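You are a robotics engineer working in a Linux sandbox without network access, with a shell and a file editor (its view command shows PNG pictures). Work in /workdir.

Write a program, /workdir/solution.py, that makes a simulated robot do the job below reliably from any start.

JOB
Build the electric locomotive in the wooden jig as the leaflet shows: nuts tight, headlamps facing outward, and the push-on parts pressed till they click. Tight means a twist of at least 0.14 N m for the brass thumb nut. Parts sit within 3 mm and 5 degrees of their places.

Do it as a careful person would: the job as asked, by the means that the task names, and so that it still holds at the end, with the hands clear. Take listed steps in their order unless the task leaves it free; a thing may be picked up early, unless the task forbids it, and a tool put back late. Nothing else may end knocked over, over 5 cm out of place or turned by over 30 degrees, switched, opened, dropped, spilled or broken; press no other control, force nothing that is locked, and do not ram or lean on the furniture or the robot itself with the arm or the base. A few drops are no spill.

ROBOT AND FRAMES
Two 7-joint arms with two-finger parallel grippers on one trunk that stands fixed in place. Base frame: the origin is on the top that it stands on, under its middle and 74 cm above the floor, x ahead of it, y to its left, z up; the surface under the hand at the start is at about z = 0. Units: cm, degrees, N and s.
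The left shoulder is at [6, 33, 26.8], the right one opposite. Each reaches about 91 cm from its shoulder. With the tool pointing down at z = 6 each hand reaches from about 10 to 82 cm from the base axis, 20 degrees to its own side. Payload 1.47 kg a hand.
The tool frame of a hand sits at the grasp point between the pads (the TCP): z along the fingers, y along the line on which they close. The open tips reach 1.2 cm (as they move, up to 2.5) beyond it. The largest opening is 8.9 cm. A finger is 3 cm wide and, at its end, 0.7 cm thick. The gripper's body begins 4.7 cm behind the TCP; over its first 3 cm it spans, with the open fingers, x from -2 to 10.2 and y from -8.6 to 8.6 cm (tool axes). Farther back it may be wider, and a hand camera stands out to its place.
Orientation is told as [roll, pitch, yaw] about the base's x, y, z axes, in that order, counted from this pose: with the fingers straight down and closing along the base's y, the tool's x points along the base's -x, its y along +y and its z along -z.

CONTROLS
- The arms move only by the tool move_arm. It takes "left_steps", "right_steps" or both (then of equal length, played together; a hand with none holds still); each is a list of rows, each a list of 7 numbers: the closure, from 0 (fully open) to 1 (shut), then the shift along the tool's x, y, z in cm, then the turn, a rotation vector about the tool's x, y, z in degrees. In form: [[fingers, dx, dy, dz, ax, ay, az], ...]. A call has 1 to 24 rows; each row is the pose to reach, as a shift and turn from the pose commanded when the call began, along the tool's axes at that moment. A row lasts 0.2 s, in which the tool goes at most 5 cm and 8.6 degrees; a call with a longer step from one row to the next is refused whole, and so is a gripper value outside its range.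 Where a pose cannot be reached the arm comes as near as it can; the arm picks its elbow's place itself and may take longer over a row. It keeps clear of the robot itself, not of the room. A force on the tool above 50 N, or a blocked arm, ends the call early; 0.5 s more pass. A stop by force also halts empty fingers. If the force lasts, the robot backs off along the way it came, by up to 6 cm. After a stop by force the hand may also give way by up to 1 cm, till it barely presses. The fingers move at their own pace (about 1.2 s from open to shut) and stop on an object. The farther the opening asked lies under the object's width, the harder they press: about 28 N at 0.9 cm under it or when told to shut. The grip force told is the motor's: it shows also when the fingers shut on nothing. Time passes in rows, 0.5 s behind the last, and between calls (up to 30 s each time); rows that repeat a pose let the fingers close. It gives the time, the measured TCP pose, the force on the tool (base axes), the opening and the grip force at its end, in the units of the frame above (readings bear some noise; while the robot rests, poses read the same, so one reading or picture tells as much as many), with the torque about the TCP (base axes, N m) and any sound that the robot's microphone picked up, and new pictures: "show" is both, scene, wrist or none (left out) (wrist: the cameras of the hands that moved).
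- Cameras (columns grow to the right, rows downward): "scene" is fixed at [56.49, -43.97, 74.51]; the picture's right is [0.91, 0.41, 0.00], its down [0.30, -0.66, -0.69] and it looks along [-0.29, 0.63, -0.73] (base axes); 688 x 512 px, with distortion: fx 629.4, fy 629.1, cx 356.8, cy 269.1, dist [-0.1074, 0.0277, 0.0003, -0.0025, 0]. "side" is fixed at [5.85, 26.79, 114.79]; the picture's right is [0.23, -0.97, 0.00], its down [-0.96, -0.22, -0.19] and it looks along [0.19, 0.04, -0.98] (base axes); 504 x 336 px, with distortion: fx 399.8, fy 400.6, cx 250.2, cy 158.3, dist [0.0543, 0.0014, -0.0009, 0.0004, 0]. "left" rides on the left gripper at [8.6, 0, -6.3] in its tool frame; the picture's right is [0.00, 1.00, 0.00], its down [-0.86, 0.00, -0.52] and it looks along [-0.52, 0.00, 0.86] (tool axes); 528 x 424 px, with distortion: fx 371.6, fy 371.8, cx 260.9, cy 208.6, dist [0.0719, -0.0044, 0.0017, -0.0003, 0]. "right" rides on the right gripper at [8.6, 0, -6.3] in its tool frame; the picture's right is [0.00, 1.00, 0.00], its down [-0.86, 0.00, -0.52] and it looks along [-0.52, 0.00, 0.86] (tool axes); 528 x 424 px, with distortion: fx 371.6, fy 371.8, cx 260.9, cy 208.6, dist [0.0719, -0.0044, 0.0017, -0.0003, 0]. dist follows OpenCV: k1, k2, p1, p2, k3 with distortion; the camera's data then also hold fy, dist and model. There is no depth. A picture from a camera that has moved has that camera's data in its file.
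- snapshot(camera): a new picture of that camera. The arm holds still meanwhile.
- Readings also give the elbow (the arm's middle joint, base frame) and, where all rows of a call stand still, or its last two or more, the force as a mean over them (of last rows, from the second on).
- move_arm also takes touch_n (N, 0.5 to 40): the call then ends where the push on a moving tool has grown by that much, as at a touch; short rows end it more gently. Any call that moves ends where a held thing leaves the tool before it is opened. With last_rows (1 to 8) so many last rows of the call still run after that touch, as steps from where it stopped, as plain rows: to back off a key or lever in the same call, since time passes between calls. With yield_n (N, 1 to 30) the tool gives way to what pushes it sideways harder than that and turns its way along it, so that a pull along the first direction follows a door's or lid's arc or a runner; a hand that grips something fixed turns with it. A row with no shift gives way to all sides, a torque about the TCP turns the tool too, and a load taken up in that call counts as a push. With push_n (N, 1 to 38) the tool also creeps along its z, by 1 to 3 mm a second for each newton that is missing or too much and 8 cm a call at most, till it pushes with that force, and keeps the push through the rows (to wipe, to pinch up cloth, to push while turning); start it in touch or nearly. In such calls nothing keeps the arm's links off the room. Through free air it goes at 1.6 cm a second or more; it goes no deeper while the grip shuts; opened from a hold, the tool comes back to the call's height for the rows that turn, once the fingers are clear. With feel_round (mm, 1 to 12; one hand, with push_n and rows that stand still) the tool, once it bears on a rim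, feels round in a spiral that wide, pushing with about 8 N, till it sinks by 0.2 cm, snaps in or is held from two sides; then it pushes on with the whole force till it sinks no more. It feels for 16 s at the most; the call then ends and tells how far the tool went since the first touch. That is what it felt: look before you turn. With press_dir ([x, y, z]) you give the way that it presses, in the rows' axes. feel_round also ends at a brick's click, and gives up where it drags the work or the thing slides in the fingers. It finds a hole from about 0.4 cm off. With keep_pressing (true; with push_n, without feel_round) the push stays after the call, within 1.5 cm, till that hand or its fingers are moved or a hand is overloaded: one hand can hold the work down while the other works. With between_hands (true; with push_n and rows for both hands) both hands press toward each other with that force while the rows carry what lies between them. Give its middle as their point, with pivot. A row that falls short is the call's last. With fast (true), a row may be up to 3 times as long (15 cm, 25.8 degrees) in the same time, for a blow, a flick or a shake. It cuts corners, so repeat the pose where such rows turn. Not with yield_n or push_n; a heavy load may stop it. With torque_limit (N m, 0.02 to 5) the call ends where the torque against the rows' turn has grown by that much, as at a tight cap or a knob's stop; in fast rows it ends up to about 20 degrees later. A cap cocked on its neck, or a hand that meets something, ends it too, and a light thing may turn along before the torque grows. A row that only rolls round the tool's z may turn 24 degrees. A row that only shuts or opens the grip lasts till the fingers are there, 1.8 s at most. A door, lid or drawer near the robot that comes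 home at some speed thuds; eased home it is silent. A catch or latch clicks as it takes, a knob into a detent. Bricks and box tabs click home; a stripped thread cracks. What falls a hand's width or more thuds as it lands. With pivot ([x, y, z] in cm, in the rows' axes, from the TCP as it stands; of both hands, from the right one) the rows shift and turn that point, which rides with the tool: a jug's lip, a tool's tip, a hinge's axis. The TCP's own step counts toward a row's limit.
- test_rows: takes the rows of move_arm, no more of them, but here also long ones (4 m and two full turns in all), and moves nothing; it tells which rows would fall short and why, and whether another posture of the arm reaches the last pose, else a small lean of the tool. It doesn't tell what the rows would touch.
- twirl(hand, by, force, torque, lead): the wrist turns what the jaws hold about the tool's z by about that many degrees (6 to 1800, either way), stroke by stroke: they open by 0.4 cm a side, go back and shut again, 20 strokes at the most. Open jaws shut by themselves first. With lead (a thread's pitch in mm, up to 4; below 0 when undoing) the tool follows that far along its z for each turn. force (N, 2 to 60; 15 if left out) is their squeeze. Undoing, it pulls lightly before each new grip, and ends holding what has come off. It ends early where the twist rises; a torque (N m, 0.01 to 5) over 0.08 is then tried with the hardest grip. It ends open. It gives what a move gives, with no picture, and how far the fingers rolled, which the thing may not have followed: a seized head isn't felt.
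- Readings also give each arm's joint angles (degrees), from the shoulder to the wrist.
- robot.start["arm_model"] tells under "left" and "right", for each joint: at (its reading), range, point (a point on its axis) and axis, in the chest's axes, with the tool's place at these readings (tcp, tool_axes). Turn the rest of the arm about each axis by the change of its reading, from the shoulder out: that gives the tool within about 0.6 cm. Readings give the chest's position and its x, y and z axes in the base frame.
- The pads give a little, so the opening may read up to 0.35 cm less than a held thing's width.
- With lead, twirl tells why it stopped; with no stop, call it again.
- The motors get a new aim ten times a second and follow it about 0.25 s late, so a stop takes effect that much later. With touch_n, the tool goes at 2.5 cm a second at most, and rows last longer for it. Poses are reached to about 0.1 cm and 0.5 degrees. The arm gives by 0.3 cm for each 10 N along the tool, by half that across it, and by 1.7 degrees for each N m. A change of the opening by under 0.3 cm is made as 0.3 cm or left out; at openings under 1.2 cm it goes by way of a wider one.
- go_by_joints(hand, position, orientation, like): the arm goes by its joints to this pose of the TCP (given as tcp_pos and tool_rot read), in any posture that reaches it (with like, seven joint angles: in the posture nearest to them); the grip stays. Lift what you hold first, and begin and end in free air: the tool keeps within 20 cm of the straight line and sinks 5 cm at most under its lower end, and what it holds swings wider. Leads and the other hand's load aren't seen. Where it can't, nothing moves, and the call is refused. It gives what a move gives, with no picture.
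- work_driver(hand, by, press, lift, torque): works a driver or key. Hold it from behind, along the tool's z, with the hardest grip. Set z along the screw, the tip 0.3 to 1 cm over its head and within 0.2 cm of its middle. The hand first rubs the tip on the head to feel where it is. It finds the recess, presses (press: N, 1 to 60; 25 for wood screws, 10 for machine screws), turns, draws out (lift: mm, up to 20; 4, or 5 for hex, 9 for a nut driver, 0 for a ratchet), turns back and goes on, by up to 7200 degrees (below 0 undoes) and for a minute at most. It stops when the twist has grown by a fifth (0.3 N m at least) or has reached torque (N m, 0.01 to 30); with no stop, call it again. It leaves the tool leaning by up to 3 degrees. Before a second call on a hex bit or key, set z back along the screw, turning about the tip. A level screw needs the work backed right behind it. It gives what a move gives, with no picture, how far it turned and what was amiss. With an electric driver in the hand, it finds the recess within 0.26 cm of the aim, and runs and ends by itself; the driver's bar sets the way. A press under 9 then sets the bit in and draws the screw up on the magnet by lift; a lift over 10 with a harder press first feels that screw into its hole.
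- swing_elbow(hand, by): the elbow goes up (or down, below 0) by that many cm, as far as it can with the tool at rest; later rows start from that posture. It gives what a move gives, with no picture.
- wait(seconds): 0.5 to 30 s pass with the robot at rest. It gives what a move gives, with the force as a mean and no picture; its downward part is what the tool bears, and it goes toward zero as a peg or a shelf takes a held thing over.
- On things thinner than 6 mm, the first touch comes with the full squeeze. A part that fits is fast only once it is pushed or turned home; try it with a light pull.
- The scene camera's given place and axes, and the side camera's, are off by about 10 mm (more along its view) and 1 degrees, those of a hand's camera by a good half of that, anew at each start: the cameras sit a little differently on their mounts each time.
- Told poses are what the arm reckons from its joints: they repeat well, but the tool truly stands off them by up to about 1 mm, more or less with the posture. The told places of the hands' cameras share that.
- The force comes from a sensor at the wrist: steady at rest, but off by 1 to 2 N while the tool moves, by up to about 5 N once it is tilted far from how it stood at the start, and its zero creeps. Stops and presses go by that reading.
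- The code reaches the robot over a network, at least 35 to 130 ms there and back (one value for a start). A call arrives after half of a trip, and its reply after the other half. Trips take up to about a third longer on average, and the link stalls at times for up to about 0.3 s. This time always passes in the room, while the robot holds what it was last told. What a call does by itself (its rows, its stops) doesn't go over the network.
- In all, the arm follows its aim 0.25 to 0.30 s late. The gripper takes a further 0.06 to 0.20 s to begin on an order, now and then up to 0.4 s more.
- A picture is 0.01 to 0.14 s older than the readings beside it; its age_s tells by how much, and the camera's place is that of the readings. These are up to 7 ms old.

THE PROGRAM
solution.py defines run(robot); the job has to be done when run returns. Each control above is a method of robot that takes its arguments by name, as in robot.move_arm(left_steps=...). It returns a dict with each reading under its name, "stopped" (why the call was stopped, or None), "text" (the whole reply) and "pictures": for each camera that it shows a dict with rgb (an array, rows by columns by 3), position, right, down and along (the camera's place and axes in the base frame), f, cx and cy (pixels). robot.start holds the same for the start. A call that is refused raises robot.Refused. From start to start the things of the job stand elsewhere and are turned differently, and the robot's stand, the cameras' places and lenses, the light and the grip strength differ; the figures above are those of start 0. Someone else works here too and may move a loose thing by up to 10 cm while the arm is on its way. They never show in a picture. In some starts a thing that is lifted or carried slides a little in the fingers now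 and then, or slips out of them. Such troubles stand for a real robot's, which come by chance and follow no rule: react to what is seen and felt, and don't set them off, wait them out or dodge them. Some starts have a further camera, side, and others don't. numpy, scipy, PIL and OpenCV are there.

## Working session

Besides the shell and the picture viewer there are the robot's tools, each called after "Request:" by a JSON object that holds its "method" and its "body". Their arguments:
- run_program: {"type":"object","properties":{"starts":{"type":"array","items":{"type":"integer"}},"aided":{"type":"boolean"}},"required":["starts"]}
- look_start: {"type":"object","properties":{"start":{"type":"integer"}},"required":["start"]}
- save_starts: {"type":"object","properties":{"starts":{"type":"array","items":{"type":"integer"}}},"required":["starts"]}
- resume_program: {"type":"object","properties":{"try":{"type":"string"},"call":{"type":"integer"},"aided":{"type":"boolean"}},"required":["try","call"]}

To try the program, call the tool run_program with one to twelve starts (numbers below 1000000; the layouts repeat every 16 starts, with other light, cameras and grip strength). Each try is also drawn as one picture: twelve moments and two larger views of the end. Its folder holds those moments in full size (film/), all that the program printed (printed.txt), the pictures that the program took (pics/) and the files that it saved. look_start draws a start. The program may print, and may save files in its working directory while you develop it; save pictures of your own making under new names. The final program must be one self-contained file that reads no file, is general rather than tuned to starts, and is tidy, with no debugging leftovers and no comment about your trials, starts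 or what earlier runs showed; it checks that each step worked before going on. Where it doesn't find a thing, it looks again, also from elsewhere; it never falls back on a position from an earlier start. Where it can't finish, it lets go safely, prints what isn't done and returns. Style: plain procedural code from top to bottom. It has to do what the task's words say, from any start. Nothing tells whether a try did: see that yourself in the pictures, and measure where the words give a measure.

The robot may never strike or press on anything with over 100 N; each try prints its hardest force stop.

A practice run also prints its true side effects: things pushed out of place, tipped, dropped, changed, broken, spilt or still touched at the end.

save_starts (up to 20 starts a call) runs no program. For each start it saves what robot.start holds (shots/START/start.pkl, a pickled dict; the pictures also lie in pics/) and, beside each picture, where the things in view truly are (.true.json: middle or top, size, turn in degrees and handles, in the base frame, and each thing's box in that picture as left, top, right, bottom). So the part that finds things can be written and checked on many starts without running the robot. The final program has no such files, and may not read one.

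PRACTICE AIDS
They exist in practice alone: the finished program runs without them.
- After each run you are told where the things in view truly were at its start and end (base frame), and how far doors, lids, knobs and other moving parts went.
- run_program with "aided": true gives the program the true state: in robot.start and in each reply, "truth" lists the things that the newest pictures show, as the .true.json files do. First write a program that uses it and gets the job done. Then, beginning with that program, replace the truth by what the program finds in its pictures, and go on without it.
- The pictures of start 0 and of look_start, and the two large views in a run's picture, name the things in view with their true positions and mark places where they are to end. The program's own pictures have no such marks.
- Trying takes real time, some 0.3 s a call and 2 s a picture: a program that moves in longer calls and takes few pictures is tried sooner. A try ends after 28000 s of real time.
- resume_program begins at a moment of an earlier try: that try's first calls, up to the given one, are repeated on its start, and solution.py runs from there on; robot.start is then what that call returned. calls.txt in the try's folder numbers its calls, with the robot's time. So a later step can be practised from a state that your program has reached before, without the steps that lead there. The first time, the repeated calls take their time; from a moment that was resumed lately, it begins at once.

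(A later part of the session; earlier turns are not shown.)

```bash
cd /workdir; cat src/g_move.py src/h_map.py
```

```text
# ---------------------------------------------------------------- moving through free air

TALLEST_PART = extent("chassis")[2]


def held_pose():
    return hand_pose(state["held"]["hand"]) @ state["held"]["grip"]


def load_points(hand):
    """Points on the fingers and on what they hold, in the tool's axes."""
    points, held = finger_points(opening_of(hand)), state["held"]
    if held and held["hand"] == hand:
        points = np.vstack([points, apply(held["grip"], thinned(MODELS[held["thing"]["kind"]]["skin"], 400))])
    return points


def sweep(stops):
    """Closely spaced joint angles on the way through the given ones."""
    return np.vstack([np.linspace(a, b, 2 + int((np.abs(b - a) * [1, 1, 0.5, 0.7, 0.4, 0.4, 0.2]).max() / 1.2))
                      for a, b in zip(stops, stops[1:])])


def hand_gets_by(hand, stops, maps):
    """Whether hand and load keep their distance on the way by the joints, or as much of it as its two ends have."""
    poses = forward(hand, sweep(stops))[0]
    floor = TALLEST_PART + 0.2 if norm(poses[:, :2, 3] - poses[0, :2, 3], axis=1).max() > 14 else 1.0
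    for points, wanted in ((load_points(hand), 1.5), (body_points(opening_of(hand)), 2.0)):
        gaps = hand_room(poses, points, maps, floor)
        if gaps.min() + 0.01 < np.clip(min(gaps[0], gaps[-1]), 0.25, wanted):
            return False
    return True


def at_height(T, height):
    return raised(T, max(0.0, height - T[2, 3]))


def around_shoulder(hand, bearing, radius, height):
    place = shoulder(hand)[:2] + radius * np.array([np.cos(np.radians(bearing)), np.sin(np.radians(bearing))])
    return tool((*place, height), bearing + 180)


def bearing_of(hand, T):
    x, y = T[:2, 3] - shoulder(hand)[:2]
    return np.degrees(np.arctan2(y, x))


def swung(hand, T, bearing):
    hub = flat(*shoulder(hand))
    return hub @ flat(0, 0, 0, bearing - bearing_of(hand, T)) @ inv(hub) @ T


def detours(hand, *ends):
    """Stops between two poses: none, with the arm drawn in, or with its posture changed at one bearing."""
    bearings = [bearing_of(hand, T) for T in ends]
    drawn_in = [around_shoulder(hand, bearing, 35, max(T[2, 3], 12)) for bearing, T in zip(bearings, ends)]
    return [[], drawn_in] + [[swung(hand, T, bearing) for T in ends] for bearing in bearings + [-40 * side_of(hand)]]


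def find_way(hand, goal, maps):
    """The lowest clear way to a pose: straight up, by the joints, straight down. None if there is none."""
    start, now, best = hand_pose(hand), reading(hand, "joint angles"), (-np.inf, None)
    for detour in range(5):
        for height in (0, 8, 10, 12, 14, 16, 19, 22, 26, 30, 36):
            stops = [at_height(start, height), at_height(goal, height)]
            stops[1:1] = detours(hand, *stops)[detour]
            angles, strain = inverse(hand, stops)
            (lifted, lowered), (up, down) = inverse(hand, [stops[0], goal], [now, angles[-1]])
            angles[0], strain[0] = (lifted, up) if height > start[2, 3] else (now, 0)
            if strain.sum() + down < np.inf and hand_gets_by(hand, angles, maps):
                gaps = arm_room(hand, sweep([now, *angles, lowered]), maps, reading(other(hand), "joint angles"))
                if gaps.min() > max(best[0], min(gaps[0], 0) - 0.5):
                    best = gaps.min(), (stops, angles)
                if best[0] > min(gaps[0], gaps[-1], 2.5) - 0.6:
                    return best[1]
    return best[1]


def arrived(hand, reply, goal):
    return not reply["stopped"] and norm(gap(hand_pose(hand), goal) * [1, 1, 1, 0.2, 0.2, 0.2]) < 1.0


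def go_straight(hand, goal, step=4.5):
    """A straight move through free air. A hand that does not get there goes back."""
    start = hand_pose(hand)
    if not arrived(hand, glide(hand, goal, step), goal):
        glide(hand, start, step)
        raise Trouble(f"the {hand} arm stopped on its way")


def jump(hand, goal, angles):
    turn = Rotation.from_matrix(goal[:3, :3] @ DOWN).as_euler("xyz", degrees=True)
    reply = command("go_by_joints", hand=hand, position=goal[:3, 3].tolist(), orientation=turn.tolist(), like=angles.tolist())
    if not arrived(hand, reply, goal):
        raise Trouble(f"the {hand} arm stopped on its way")


def follow(hand, before, after, goal):
    """Goes from one posture to another by the joints; where that is refused, in short straight pieces."""
    try:
        jump(hand, goal, after)
    except Refusal:
        for T in list(forward(hand, sweep([before, after])[6:-3:6])[0]) + [goal]:
            go_straight(hand, T)


def travel(hand, goal):
    way = find_way(hand, goal, obstacles())
    if way is None:
        raise Trouble(f"the {hand} arm has no clear way")
    stops, angles = way
    if stops[0][2, 3] > hand_pose(hand)[2, 3] + 0.2:
        go_straight(hand, stops[0])
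    for stop, before, after in zip(stops[1:], angles, angles[1:]):
        pieces = np.linspace(before, after, 2 + int(abs(after[0] - before[0]) / 55))
        for first, last, T in zip(pieces, pieces[1:], list(forward(hand, pieces)[0][1:-1]) + [stop]):
            follow(hand, first, last, T)
    if stops[-1][2, 3] > goal[2, 3] + 0.01:
        go_straight(hand, goal, 3.0)


def with_room(hand, poses):
    """Those of the poses at which the arm, the hand and its load keep well clear of everything."""
    poses, maps = np.array(poses), obstacles()
    angles, strain = inverse(hand, poses)
    clear = np.isfinite(strain) & (arm_room(hand, angles, maps, reading(other(hand), "joint angles")) > 0.1)
    points = np.vstack([load_points(hand), finger_points(WIDEST), body_points(WIDEST)])
    return poses[clear & (hand_room(poses, points, maps, 1.0) >= 1)]


def travel_to_any(hand, poses):
    """Goes to the first of some poses to which there is a way. Returns whether there was one."""
    for goal in with_room(hand, poses)[:5]:
        if find_way(hand, goal, obstacles()):
            travel(hand, goal)
            return True
    return False


def parking(hand):
    return around_shoulder(hand, state["parking"][hand], 27, 50)


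def choose_parking(hand):
    """Has an arm wait as far to its side as the walls allow, unless that cramps the other one over the jig."""
    jig, maps = state["things"][0]["pose"], obstacles()
    over, strain = inverse(other(hand), [tool(apply(jig, (x, 0, z)), yaw_of(jig)) for x in (-9, 0, 9) for z in (14, 20)])

    def merit(bearing):
        parked = inverse(hand, around_shoulder(hand, bearing, 27, 50))[0]
        by_a_wall = (fixed_room(balls(hand, parked)) - BALLS)[0, 5:].min() < 3
        return arm_room(other(hand), over, maps, parked)[np.isfinite(strain)].min(initial=1.5) - 9 * by_a_wall
    state["parking"][hand] = max(dict(left=(65, 45, 30, 15), right=(-45, -30, -15))[hand], key=merit)


def park(hand):
    if norm(hand_pose(hand)[:3, 3] - parking(hand)[:3, 3]) > 2:
        travel(hand, parking(hand))


def camera_at(hand, position, yaw, tilt):
    T = tool(position, yaw, tilt)
    T[:3, 3] -= T[:3, :3] @ state["mount"][hand][:3, 3]
    return T


def looking_at(hand, point, distance, yaw, tilt):
    along = (tool((0, 0, 0), yaw, tilt) @ state["mount"][hand])[:3, 2]
    return camera_at(hand, point - distance * along, yaw, tilt)


# ---------------------------------------------------------------- telling the table from what stands on it

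def tints(view):
    """The picture as logarithms of brightness, yellowness and redness."""
    logs = np.log(cv2.GaussianBlur(view["rgb"].astype(np.float32), (0, 0), 0.7) + 4)
    return cv2.transform(logs, np.array([[0, 1, 0], [0, 1, -1], [1, -1.3, 0.3]], np.float32))


def learn_wood(views):
    """The commonest yellowish tint in one camera's pictures."""
    found = np.vstack([tints(view)[:280:4, ::4].reshape(-1, 3) for view in views])
    found = found[(found[:, 1] > 0.24) & (found[:, 0] > 4.0)]
    middle = np.median(found, 0)
    for width in (3, 2, 1, 1, 1):
        middle = np.median(found[(np.abs(found - middle) < np.array([0.5, 0.06, 0.02]) * width).all(1)], 0)
    return middle


def silhouette(view, solids):
    """Which pixels the given pairs of kind and pose cover."""
    mask = np.zeros(view["rgb"].shape[:2], np.uint8)
    for kind, T in solids:
        corners = MODELS[kind]["corners"]
        pixels = np.rint(8 * project(view, apply(T, np.vstack(corners)))).astype(np.int32)
        for solid in np.split(pixels, np.cumsum([len(c) for c in corners])[:-1]):
            cv2.fillConvexPoly(mask, cv2.convexHull(solid), 1, shift=3)
    return mask


def finger_mask(view):
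    return silhouette(view, [("finger", F) for F in finger_poses(view)])


def find_fingers(views):
    """Shifts a camera's mount until the fingers cover what stays dark in all its pictures."""
    hand = views[0]["hand"]
    brightest = np.max([view["rgb"][220:-10, :, 1] for view in views], 0)
    dark = cv2.threshold(brightest, 0, 1, cv2.THRESH_BINARY_INV + cv2.THRESH_OTSU)[1]

    def mismatch(shift):
        state["mount"][hand] = state["told mount"][hand] @ pose(shift)
        return np.count_nonzero(finger_mask(views[0])[220:-10] != dark)
    options = dict(initial_simplex=np.vstack([np.zeros(3), 0.5 * np.eye(3)]), xatol=0.02, fatol=20)
    mismatch(minimize(mismatch, np.zeros(3), method="Nelder-Mead", options=options).x)


def colours(view):
    """Tints as differences from the table's, with its light and shade taken out; also marks the bare table."""
    if "colours" not in view:
        found = tints(view) - state["wood"][view["hand"]].astype(np.float32)
        light, yellow, red = cv2.split(found)
        glare = np.clip(view["rgb"][..., 0] - np.float32(215), 0, None) / 40
        alike = (yellow > -0.1 - 0.04 * glare) & (yellow < 0.17) & (red < 0.1) & (red > -0.045 - 0.06 * glare)
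        alike &= cv2.morphologyEx(light, cv2.MORPH_GRADIENT, np.ones((5, 5), np.uint8)) < 0.3
        weight = (alike & (light > -0.9)).astype(np.float32)
        total, count = (cv2.GaussianBlur(cv2.resize(a, None, fx=0.25, fy=0.25, interpolation=cv2.INTER_AREA), (0, 0), 5)
                        for a in (weight * light, weight))
        found[..., 0] -= cv2.resize((total - 0.001) / (count + 0.01), light.shape[::-1])
        found[view["rgb"][..., 1] > 246, 1:] = np.nan
        view["fingers"] = view["covered"] = cv2.dilate(finger_mask(view), np.ones((7, 7), np.uint8)) > 0
        bare = alike & (found[..., 0] > -0.45) & (found[..., 0] < 0.25) & ~view["fingers"]
        view["bare"] = cv2.medianBlur(bare.astype(np.uint8), 3) > 0
        view["colours"] = found
    return view["colours"]


def fits(found, limits):
    """Whether colours lie within a paint's limits. Glare has no tint and is judged by its brightness."""
    return ~((found < limits[..., 0::2]) | (found > limits[..., 1::2])).any(-1)


def lookup(view, points):
    """Which points a view shows, and their rows and columns."""
    pixels = project(view, points)
    column, row = (np.rint(pixels[..., k]).astype(np.int32).clip(0, view["rgb"].shape[1 - k] - 1) for k in (0, 1))
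    shown = inside(view, pixels) & ~view["fingers"][row, column]
    if "depth" in view:
        shown &= norm(points - camera(view)[:3, 3], axis=-1) < view["depth"][row, column] + 0.1
    return shown, (row, column)


def tally(views, points, mask="bare"):
    """In how many views each point is seen, and in how many of them it lies within a mask."""
    seen, within = np.zeros((2,) + points.shape[:-1], np.uint8)
    for view in views:
        colours(view)
        shown, pixels = lookup(view, points)
        shown &= norm(points - camera(view)[:3, 3], axis=-1) < 85
        seen += shown
        within += shown & view[mask][pixels]
    return seen, within


FLOOR = np.dstack([GRID, np.zeros(GRID.shape[:2])])[::2, ::2]


def largest_patch(mask):
    mask = cv2.morphologyEx(mask.astype(np.uint8), cv2.MORPH_OPEN, np.ones((7, 7), np.uint8))
    labels = cv2.connectedComponents(mask)[1]
    return (labels == np.bincount(labels.ravel(), mask.ravel()).argmax()) & (mask > 0)


def find_walls(views):
    """How far ahead and to the left the table is known to reach."""
    top = largest_patch(tally(views, FLOOR)[1] > 0)
    return FLOOR[top.sum(1) > 24, 0, 0].max(initial=55) - 0.5, FLOOR[0, top.sum(0) > 24, 1].max(initial=50) - 0.5
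```

```bash
cd /workdir; cat src/i_find.py src/j_survey.py src/j_t_lost.py
```

```text
# ---------------------------------------------------------------- finding the parts

KIT = dict(chassis=1, wheelset=2, motor=1, footplate=1, disc=2, nut=2, board=1, speaker=1, cab=1, bonnet=2,
           coupling=2, roof=1, pantograph=1, lamp=2)
ROUND = ("disc", "nut", "speaker")
ONE_WAY = ("bonnet", "coupling", "lamp")
UPRIGHT, ON_A_SIDE, ON_AN_END = [(0, 0, 0)], [(90, 0, 0), (-90, 0, 0)], [(0, 90, 0), (0, -90, 0)]
ON_THE_TABLE = (1, 1, 0.03, 0.1, 0.1, 15)


def resting(kind, turn):
    """The pose of a part that is turned over and lies on the table with its middle at the origin."""
    T = pose(turn=turn)
    return flat(*-middle(kind, T)[:2], -apply(T, np.vstack(MODELS[kind]["corners"]))[:, 2].min()) @ T


def as_laid_out(kind):
    return UPRIGHT + ON_A_SIDE * (kind == "lamp")


def attitude(kind, poses):
    """The way up in a part's own axes, folded as far as the part is symmetric."""
    x, y, z = np.moveaxis(poses[..., 2, :3], -1, 0)
    if kind == "wheelset":
        return np.stack([0 * x, np.abs(y), np.hypot(x, z)], -1)
    if kind in ROUND:
        return np.stack([np.hypot(x, y), 0 * y, np.abs(z) if kind == "disc" else z], -1)
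    return np.stack([x, y, z] if kind in ONE_WAY else [np.abs(x), np.abs(y), z], -1)


@cache
def any_way_up(kind):
    """The turns at which a part can come to rest after a fall, each with its middle as low as it gets."""
    corners, found = np.vstack(MODELS[kind]["corners"]) - MODELS[kind]["centre"], list(as_laid_out(kind))
    for turn in ON_AN_END + ON_A_SIDE + [(180, 0, 0)]:
        first = 3 if turn[0] < 180 else 14

        def tipped(lean):
            return Rotation.from_rotvec([*lean, 0], degrees=True) * Rotation.from_rotvec(turn, degrees=True)
        lean = minimize(lambda lean: -tipped(lean).apply(corners)[:, 2].min(), (0, 0), method="Nelder-Mead",
                        options=dict(initial_simplex=[(0, 0), (first, 0), (0, first)], xatol=0.1)).x
        rest = tuple(tipped(lean).as_rotvec(degrees=True))
        if all(norm(attitude(kind, pose(turn=rest)) - attitude(kind, pose(turn=known))) > 0.3 for known in found):
            found.append(rest)
    return found


def likenesses(kind, T):
    """All poses in which a part looks as it does in the given one."""
    period = 15 if kind in ROUND else 360 if kind in ONE_WAY else 180
    return np.array([T @ flat(0, 0, 0, yaw) for yaw in range(0, 360, period)])


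def placements(places, yaws, rest):
    poses = np.repeat([[flat(0, 0, 0, yaw) @ rest for yaw in yaws]], len(places), 0)
    poses[:, :, :2, 3] += np.array(places)[:, None, :2]
    return poses.reshape(-1, 4, 4)


def likeness(kind, poses, views, most):
    """For each pose: the share of a part's surface that shows its paint, less the share that shows the bare table."""
    model = MODELS[kind]
    area = np.cumsum(model["area"] * (model["facing"] @ poses[:20, 2, :3].T > -0.5).any(1))
    i = np.searchsorted(area, (np.arange(most) + 0.5) / most * area[-1])
    points = carried(poses, model["skin"][i])
    total, weight, possible = 0, 1e-9, 0
    for view in views:
        found = colours(view)
        rays = unit(np.einsum("na,nab->nb", camera(view)[:3, 3] - points.mean(1), poses[:, :3, :3]))
        facing = np.clip(rays @ model["facing"][i].T, 0, None)
        shown, pixels = lookup(view, points)
        shown &= ~view["covered"][pixels]
        total += (facing * shown * (fits(found[pixels], model["limits"][i]) * 1.0 - view["bare"][pixels])).sum(1)
        weight += (facing * shown).sum(1)
        possible += facing.sum(1)
    return total / (0.75 * weight + 0.25 * possible)


def climb(kind, T, views, steps, most):
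    """Shifts and turns a part on the table, in ever smaller steps, to where the colours agree best."""
    for step in steps:
        turn = np.degrees(2 * step / extent(kind).max())
        for _ in range(5):
            here = middle(kind, T) * [1, 1, 0]
            places = here + apply(flat(0, 0, 0, yaw_of(T)), lattice([0, -step, step], [0, -step, step], [0]))
            poses = placements(places, [0] if kind in ROUND and T[2, 2] > 0.9 else [0, -turn, turn], pose(-here) @ T)
            merits = likeness(kind, poses, views, most)
            T = poses[merits.argmax()]
            if merits.argmax() == 0:
                break
    return T, merits.max()


def pixels_per_cm(view, point):
    return focal(view)[0] / norm(point - camera(view)[:3, 3])


def standing_free(kind, T, views):
    """The share of a band round a part's outline that shows the table or other known things."""
    free = []
    for view in views:
        scale = pixels_per_cm(view, T[:3, 3])
        distance = cv2.distanceTransform(1 - silhouette(view, [(kind, T)]), cv2.DIST_L2, 3)
        free += [(view["bare"] | view["covered"])[(distance > 3.5 + 0.1 * scale) & (distance < 4.5 + 0.5 * scale)]]
    return np.concatenate(free + [[0]]).mean()


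def judged(kind, T, views, spread=ON_THE_TABLE, blockers=()):
    """A guess, fitted to the edges and given a merit."""
    scale = max(pixels_per_cm(view, T[:3, 3]) for view in views)
    change, match = refine([(kind, T)], views, spread, 1.2 + scale * np.array([0.2, 0.1, 0.04, 0.03]), blockers, 350)
    T = change @ T
    colour = max(0, likeness(kind, T[None], views, 300)[0])
    return dict(kind=kind, pose=T, merit=match * colour * (0.3 + 0.7 * standing_free(kind, T, views)))


def best_views(views, points):
    """The three views that show most of some points, from near and from above."""
    merits = []
    for view in views:
        colours(view)
        shown, pixels = lookup(view, points)
        ray = camera(view)[:3, 3] - points.mean(0)
        merits.append(np.mean(shown & ~view["covered"][pixels]) ** 2 * ray[2] / norm(ray) ** 2)
    return [views[k] for k in np.argsort(merits)[:-4:-1] if merits[k] > 0.45 * max(merits)]


def cover(views, solids):
    """Marks the pixels that known things account for."""
    for view in views:
        colours(view)
        shown = [(kind, T) for kind, T in solids if inside(view, project(view, apply(T, MODELS[kind]["edge"]))).any()]
        view["covered"] = view["fingers"] | (cv2.dilate(silhouette(view, shown), np.ones((7, 7), np.uint8)) > 0)


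def patches(views, where):
    """Groups of cells at which something stands that no known thing accounts for."""
    points = np.c_[GRID[where], np.full(where.sum(), 0.9)]
    seen, bare = tally(views, points)
    solid = np.zeros(where.shape, np.uint8)
    solid[where] = (bare == 0) & (seen > tally(views, points, "covered")[1])
    solid = cv2.morphologyEx(solid, cv2.MORPH_OPEN, np.ones((2, 2), np.uint8), anchor=(0, 0))
    count, labels = cv2.connectedComponents(cv2.dilate(solid, np.ones((3, 3), np.uint8)))
    cells_, labels = GRID[solid > 0], labels[solid > 0]
    return [np.insert(cells_[labels == k], 2, 0.9, 1) for k in range(1, count) if (labels == k).sum() * CELL ** 2 > 0.6]


def likely_poses(kind, rest, places, views):
    """The few ways in which a part at rest near some places would agree best with the colours there."""
    upright, length = rest[2, 2] > 0.9, extent(kind).max()
    period = 360 if kind in ONE_WAY or not upright else 1 if kind in ROUND else 180
    yaws = np.arange(0, period, 7.5 if length > 8 else 15)
    poses = placements(places, yaws, rest)
    merits = likeness(kind, poses, views, 50).reshape(len(places), -1)
    best = merits.max(0)
    peaks = (best >= np.roll(best, 1)) & (best >= np.roll(best, -1)) & (best > max(0.2, best.max() - 0.25))
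    chosen = []
    for k in np.argsort(-best):
        if peaks[k] and all(abs(wrap(yaws[k] - yaws[j], period)) > 35 for j in chosen):
            chosen.append(k)
    steps = np.array([2, 1, 0.5]) * (0.12 + 0.02 * length)
    return [climb(kind, poses[merits[:, k].argmax() * len(yaws) + k], views, steps, int(80 + 16 * length))
            for k in chosen[:4]]


def guesses(patch, views, kinds, turns):
    """What a patch could be: each kind of part that suits its size and colours, in its likeliest poses."""
    views, found = best_views(views, patch), []
    centre, sides, _ = cv2.minAreaRect(np.float32(patch[:, :2]))
    places = np.vstack([centre, thinned(patch[:, :2], 10), (thinned(patch[:, :2], 9) + centre) / 2])
    for kind in kinds if views else []:
        for turn in turns(kind):
            rest = resting(kind, turn)
            size = np.abs(rest[:3, :3]) @ extent(kind)
            room_for_it = 2.2 * np.prod(size[:2] + 0.5 * size[2] + 1)
            if max(sides) + CELL > 0.55 * size[:2].max() and len(patch) * CELL ** 2 < room_for_it:
                found += [(kind, T, colour * (0.3 + 0.7 * standing_free(kind, T, views)))
                          for T, colour in likely_poses(kind, rest, places, views) if colour > 0.35]
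    found = [judged(kind, T, views) for kind, T, merit in found if merit > max(0.3, 0.7 * max(f[2] for f in found))]
    return [dict(guess, merit=guess["merit"] * (1 if guess["pose"][2, 2] > 0.9 or guess["kind"] == "lamp" else 0.85)) for guess in found]


def overlap(a, b):
    reach = min(extent(a["kind"]).min(), extent(b["kind"]).min()) / 4
    return any(depths(MODELS[p["kind"]], apply(inv(p["pose"]) @ q["pose"], thinned(MODELS[q["kind"]]["skin"], 200))).min() < -0.2
               or norm(middle(p["kind"], p["pose"]) - middle(q["kind"], q["pose"])) < 4 * reach for p, q in ((a, b), (b, a)))


def missing():
    return [kind for kind, count in KIT.items() if sum(thing["kind"] == kind for thing in state["things"]) < count]


def surroundings(*but):
    return solids_of(on_the_table(*but)) + [("leaflet", state["leaflet"])]


def recognise(views, where, turns):
    """Adds the missing parts that the views show to the known things, the plainest first."""
    tried = {}
    for floor in (0.3, 0.2, 0.12):
        cover(views, surroundings())
        found = []
        for patch in patches(views, where) if missing() else []:
            key = (len(patch), *patch.mean(0).round(1))
            if key not in tried:
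                tried[key] = guesses(patch, views, missing(), turns)
            found += tried[key]
        for guess in sorted(found, key=lambda guess: -guess["merit"]):
            if guess["merit"] > floor and guess["kind"] in missing() and not any(overlap(guess, t) for t in state["things"]):
                state["things"].append(guess)


def find_jig(views):
    """Finds the jig by the tint of its wood. None if it is not in sight."""
    for view in views:
        view["beech"] = fits(colours(view), np.array(PAINTS["beech"]))
    seen, beech = tally(views, FLOOR + 1.2 * UP, "beech")
    share = cv2.blur(np.float32(beech / np.maximum(seen, 1)), (5, 5))
    patch = FLOOR[largest_patch((share > 0.5) & (FLOOR[..., 0] > 8))]
    if len(patch) < 100:
        return None
    views = best_views(views, patch)
    poses = placements(np.vstack([patch.mean(0), thinned(patch, 60)]), range(0, 180, 6), np.eye(4))
    T = climb("jig", poses[likeness("jig", poses, views, 100).argmax()], views, (1, 0.5, 0.25), 400)[0]
    change, match = refine([("jig", T)], views, ON_THE_TABLE, (6, 4, 2.5, 1.5))
    return dict(kind="jig", pose=change @ T, seat=np.eye(4)) if match > 0.15 else None


def find_leaflet(views, far, left):
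    """Finds the stand by its paper, then fits its foot to where the bare table ends."""
    poses = placements(lattice(far - np.array([19, 21, 23]), np.arange(-60, left - 19, 2.0), [0]), [0], np.eye(4))
    T = poses[likeness("leaflet", poses, views, 200).argmax()]
    bare = tally(views, FLOOR)[1] > 0
    band = lattice(np.arange(-3.25, 12, 0.5), np.arange(-24.25, 24.5, 0.5), [0])
    outside = np.where((band[:, 0] < -0.3) | (np.abs(band[:, 1]) > 21.3), 1, -1)
    for step in (2, 1, 1, 0.5, 0.5, 0.25):
        poses = np.array([T @ flat(x, y, 0, 2 * turn) for x, y, turn in lattice(*[(0, -step, step)] * 3)])
        T = poses[((bare[cells(carried(poses, band), 2 * CELL)] - 0.5) @ outside).argmax()]
    return T


# ---------------------------------------------------------------- looking the table over

# Where the cameras go, 42 cm up: x, y, yaw and tilt. Those of the second round need to know where the walls are.
LOOKOUTS = dict(left=[(33, 33, 180, 5), (34, 4, 140, 8), (50, 4, 150, 30), (52, 34, 180, 30), (33, 36, 70, 10)],
                right=[(33, -33, 180, 5), (30, -8, 210, 8), (50, -4, 210, 30), (52, -34, 180, 30), (42, -54, 150, 22)])
FAR_LOOKOUTS = [(46, 56, 215, 25), (22, 66, 245, 15), (50, 76, 225, 30), (20, 86, 255, 28)]


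def tour(hand, lookouts, shift):
    """Pictures from those of the lookouts, moved by a shift, that the arm can get to."""
    park(other(hand))
    set_fingers(hand, WIDEST)
    views = []
    for x, y, yaw, tilt in lookouts:
        goal = camera_at(hand, (x - shift, y + shift, 42), yaw + 3 * shift, tilt)
        if find_way(hand, goal, obstacles()):
            travel(hand, goal)
            views.append(look(hand))
    return views


def whole_tour(shift):
    return tour("right", LOOKOUTS["right"], shift) + tour("left", LOOKOUTS["left"] + FAR_LOOKOUTS, shift)


def from_the_shoulders():
    return np.min([norm(GRID - shoulder(hand)[:2], axis=-1) for hand in HANDS], 0)


def work_area():
    reach = from_the_shoulders()
    return (GRID < state["walls"]).all(-1) & (GRID[..., 0] > -8) & (norm(GRID, axis=-1) > 5.5) & (reach > 7) & (reach < 84)


def map_clutter(views, where):
    """Enters the heights of whatever the views show there that is no known thing."""
    cover(views, surroundings())
    heights = np.zeros(where.shape, np.float32)
    for patch in patches(views, where & (fixed_room(np.insert(GRID, 2, 0.9, -1)) > 0)):
        if len(patch) * CELL ** 2 > 1.5:
            levels = np.arange(1.0, TALLEST_PART)
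            solid = np.cumprod(tally(views, patch[:, None] * [1, 1, 0] + levels[:, None] * UP)[1] == 0, axis=1)
            heights[cells(patch)] = solid.sum(1) + 1
    seen = np.zeros(where.shape, bool)
    seen[where] = tally(views, np.insert(GRID[where], 2, 0, 1))[0] > 0
    state["clutter"] = np.where(seen, heights, state["clutter"])


def first_survey():
    """Finds the walls, the leaflet, the jig and the parts, and calibrates the cameras on them."""
    for hand in HANDS:
        T = around_shoulder(hand, 0, 33, 33)
        jump(hand, T, inverse(hand, T)[0][0])
    views = []
    for hand in HANDS[::-1]:
        own = tour(hand, LOOKOUTS[hand], 0)
        find_fingers(own)
        state["wood"][hand] = learn_wood(own)
        views += own
    calibrate(views, [], (4, 3, 2, 1.5))
    state["walls"] = find_walls(views)
    views += tour("left", FAR_LOOKOUTS, 0)
    state["walls"] = find_walls(views)
    jig = find_jig(views) or find_jig(views + whole_tour(6))
    if not jig:
        raise Trouble("the jig is not in sight")
    calibrate(views, [jig], (5, 3, 2))
    state.update(things=[jig], leaflet=find_leaflet(views, *state["walls"]), clutter=np.float32(6) * work_area())
    recognise(views, work_area(), as_laid_out)
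    calibrate(views, state["things"], (4, 3, 2, 1.5))
    map_clutter(views, work_area())
    for hand in HANDS:
        choose_parking(hand)


def loose(kind=None):
    return [thing for thing in on_the_table() if "seat" not in thing and kind in (None, thing["kind"])]


def forget(thing):
    state["things"] = [known for known in state["things"] if known is not thing]


# ---------------------------------------------------------------- finding a part that has gone astray

ANYHOW = (1, 1, 1, 15, 15, 15)


def render(view, solids):
    """For each pixel: how far off the nearest of some solids is, a number for its face and the limits of its paint."""
    shape, eye = view["rgb"].shape[:2], camera(view)[:3, 3]
    rays = unit(ground(view, np.indices(shape)[::-1].reshape(2, -1).T) - eye).reshape(*shape, 3)
    depth, faces, limits, count = np.full(shape, np.inf), np.zeros(shape, int), np.zeros((*shape, 6), np.float32), 1
    for kind, T in solids:
        model = MODELS[kind]
        heights = model["normals"] @ apply(inv(T), eye) - model["levels"]
        for corners, paint, planes in zip(model["corners"], model["paints"], np.split(np.arange(len(heights)), model["firsts"][1:])):
            outline = cv2.convexHull(np.rint(project(view, apply(T, corners))).astype(np.int32))
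            pixels, planes = np.nonzero(cv2.fillConvexPoly(np.zeros(shape, np.uint8), outline, 1)), planes[heights[planes] > 0]
            reach = heights[planes] / np.maximum(-rays[pixels] @ T[:3, :3] @ model["normals"][planes].T, 1e-3)
            nearer = reach.max(1) < depth[pixels] + 0.002
            pixels, reach = tuple(np.array(pixels)[:, nearer]), reach[nearer]
            depth[pixels], faces[pixels], limits[pixels] = reach.max(1), count + planes[reach.argmax(1)], PAINTS[paint]
        count += len(heights)
    return depth, faces, limits


def against_the_known(view, solids):
    """A copy of a view in which all that looks as the known solids should counts as bare background."""
    found, (depth, faces, limits) = colours(view), render(view, solids)
    usual = fits(found, limits) & (faces > 0)
    shades = ndimage.median(found[..., 0], faces * usual, np.arange(faces.max() + 1))
    usual &= np.abs(found[..., 0] - shades[faces]) < 0.3
    odd = cv2.morphologyEx(np.uint8(~usual & ~view["bare"]), cv2.MORPH_OPEN, np.ones((3, 3), np.uint8))
    return dict(view, bare=odd == 0, covered=view["fingers"], depth=depth)


def odd_patches(views, place, radius):
    """Groups of points near a place at which all views show something unknown, the largest first."""
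    points = lattice(*[np.arange(-radius, radius, 0.4)] * 2, np.arange(0.4, 14, 0.4)) + place * [1, 1, 0]
    seen, bare = tally(views, points)
    points = points[(seen > 1) & (bare == 0) & work_area()[cells(points)] & (fixed_room(points) > 0.5)]
    taken = np.zeros(GRID.shape[:2], np.uint8)
    taken[cells(points)] = 1
    labels = cv2.connectedComponents(cv2.dilate(taken, np.ones((3, 3), np.uint8)))[1][cells(points)]
    return sorted((points[labels == k] for k in set(labels) if (labels == k).sum() > 5), key=len, reverse=True)


def random_poses(places, turns, anchors):
    """Poses with the given turns that bring points of a part to places."""
    poses = np.tile(np.eye(4), (len(places), 1, 1))
    poses[:, :3, :3], poses[:, :3, 3] = turns.as_matrix(), places - turns.apply(anchors)
    return poses


def any_attitude(kind, patch, views):
    """The few poses, however turned, in which a part agrees best with the colours at a patch: by trial and selection."""
    dice, model, count = state["dice"], MODELS[kind], 4096
    anchors = (dice.choice(model["skin"], count) + model["centre"]) / 2
    poses = random_poses(dice.choice(patch, count), Rotation.from_quat(dice.normal(size=(count, 4))), anchors)
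    merits = likeness(kind, poses, views, 60)
    for kept, step in zip((256, 128, 64, 48, 32, 24, 16, 12, 8), np.geomspace(0.4, 0.06, 9)):
        poses = np.repeat(poses[np.argsort(-merits)[:kept]], 20, 0)
        steps = dice.normal(0, step, (len(poses), 6)) * (np.arange(len(poses)) % 20 > 0)[:, None]
        turns = Rotation.from_matrix(poses[:, :3, :3]) * Rotation.from_rotvec(steps[:, 3:] * 2 / np.roll(extent(kind), 1).clip(2))
        poses = random_poses(carried(poses, model["centre"][None])[:, 0] + steps[:, :3], turns, model["centre"])
        merits = likeness(kind, poses, views, 60 + 4000 // kept).reshape(kept, 20)
        poses, merits = poses[20 * np.arange(kept) + merits.argmax(1)], merits.max(1)
    return poses[np.argsort(-merits)]


def best_guess(kind, poses, views, spread, solids):
    found = [judged(kind, T, views, spread, solids) for T in poses]
    found = [guess for guess in found if not any(overlap(guess, dict(kind=k, pose=T)) for k, T in solids[:-1])]
    return max(found, key=lambda guess: guess["merit"], default=dict(kind=kind, pose=np.eye(4), merit=0))


def views_round(place, distances, tilts):
    """Pictures of a place from three sides, with the nearer hand."""
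    hand = min(HANDS, key=lambda hand: norm(place[:2] - shoulder(hand)[:2]))
    park(other(hand))
    set_fingers(hand, WIDEST)
    views, facing = [], bearing_of(hand, pose(place)) + 180 + state["dice"].uniform(-20, 20)
    for turn in (0, 75, -75, 35, -35, 110, -110):
        poses = [looking_at(hand, place, distance, facing + turn, tilt) for tilt in tilts for distance in distances]
        if len(views) < 3 and travel_to_any(hand, poses):
            views.append(look(hand))
    return views


def make_out(thing, views):
    """How a part lies that is near its supposed place: at rest on the table, or else perched on something."""
    kind, place, solids = thing["kind"], middle(thing["kind"], thing["pose"]), surroundings(thing)
    views = [against_the_known(view, solids) for view in views]
    poses = [thing["pose"]] + [T for patch in odd_patches(views, place, 3 + extent(kind).max() / 2)[:2]
                               for T in any_attitude(kind, patch, views)]
    free = best_guess(kind, poses, views, ANYHOW, solids)
    places = np.vstack([place, middle(kind, free["pose"]) + lattice(*[(0, -0.5, 0.5)] * 2, [0])])
    poses = [T for turn in any_way_up(kind) for T, _ in likely_poses(kind, resting(kind, turn), places, views)]
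    at_rest = best_guess(kind, poses, views, ON_THE_TABLE, solids)
    leaning = hand_room(free["pose"][None], MODELS[kind]["edge"], obstacles(thing, clutter=0), -9)[0] < 0.5
    if at_rest["merit"] > (0.85 if leaning else 0.6) * free["merit"]:
        return dict(at_rest, perched=False)
    return dict(free, perched=True)


def look_closely(thing):
    """Makes sure of a part that may have come to lie in any way, or forgets it. Returns whether it is there."""
    place = middle(thing["kind"], thing["pose"])
    views = views_round(place, np.array([21, 26, 32]) + extent(thing["kind"]).max() / 2, (0, 15, -15, 30))
    if len(views) > 1:
        thing.update(make_out(thing, views), roomy=False)
        thing["astray"] = thing["perched"] or thing["pose"][2, 2] < 0.9
        if thing["merit"] < 0.1:
            forget(thing)
        map_clutter(views, work_area() & (norm(GRID - place[:2], axis=-1) < 6 + extent(thing["kind"]).max() / 2))
    return thing["merit"] >= 0.1


def update_map(views, where):
    """Forgets the parts that have left their places, finds the missing ones and enters the rest as clutter."""
    for thing in loose():
        if where[cells(thing["pose"][:3, 3])]:
            cover(views, surroundings(thing))
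            shown = best_views(views, apply(thing["pose"], thinned(MODELS[thing["kind"]]["skin"], 60)))
            if shown and likeness(thing["kind"], thing["pose"][None], shown, 200)[0] < -0.1:
                forget(thing)
    count = len(state["things"])
    recognise(views, where, any_way_up)
    map_clutter(views, where)
    for thing in state["things"][count:]:
        look_closely(thing)


def search(place):
    """Looks round a place for the missing parts, first on the table and then on whatever stands there."""
    views = views_round(place * [1, 1, 0], (36, 42), (15, 30, 0, -15))
    if views:
        update_map(views, work_area() & (norm(GRID - place[:2], axis=-1) < 18))
    for kind in missing() if len(views) > 1 else []:
        solids = surroundings()
        copies = [against_the_known(view, solids) for view in views]
        found = [best_guess(kind, any_attitude(kind, patch, copies), copies, ANYHOW, solids)
                 for patch in odd_patches(copies, place, 18)[:5]]
        for guess in sorted(found, key=lambda guess: -guess["merit"])[:3]:
            if guess["merit"] > 0.02 and kind in missing():
                state["things"].append(guess)
                look_closely(guess)
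```

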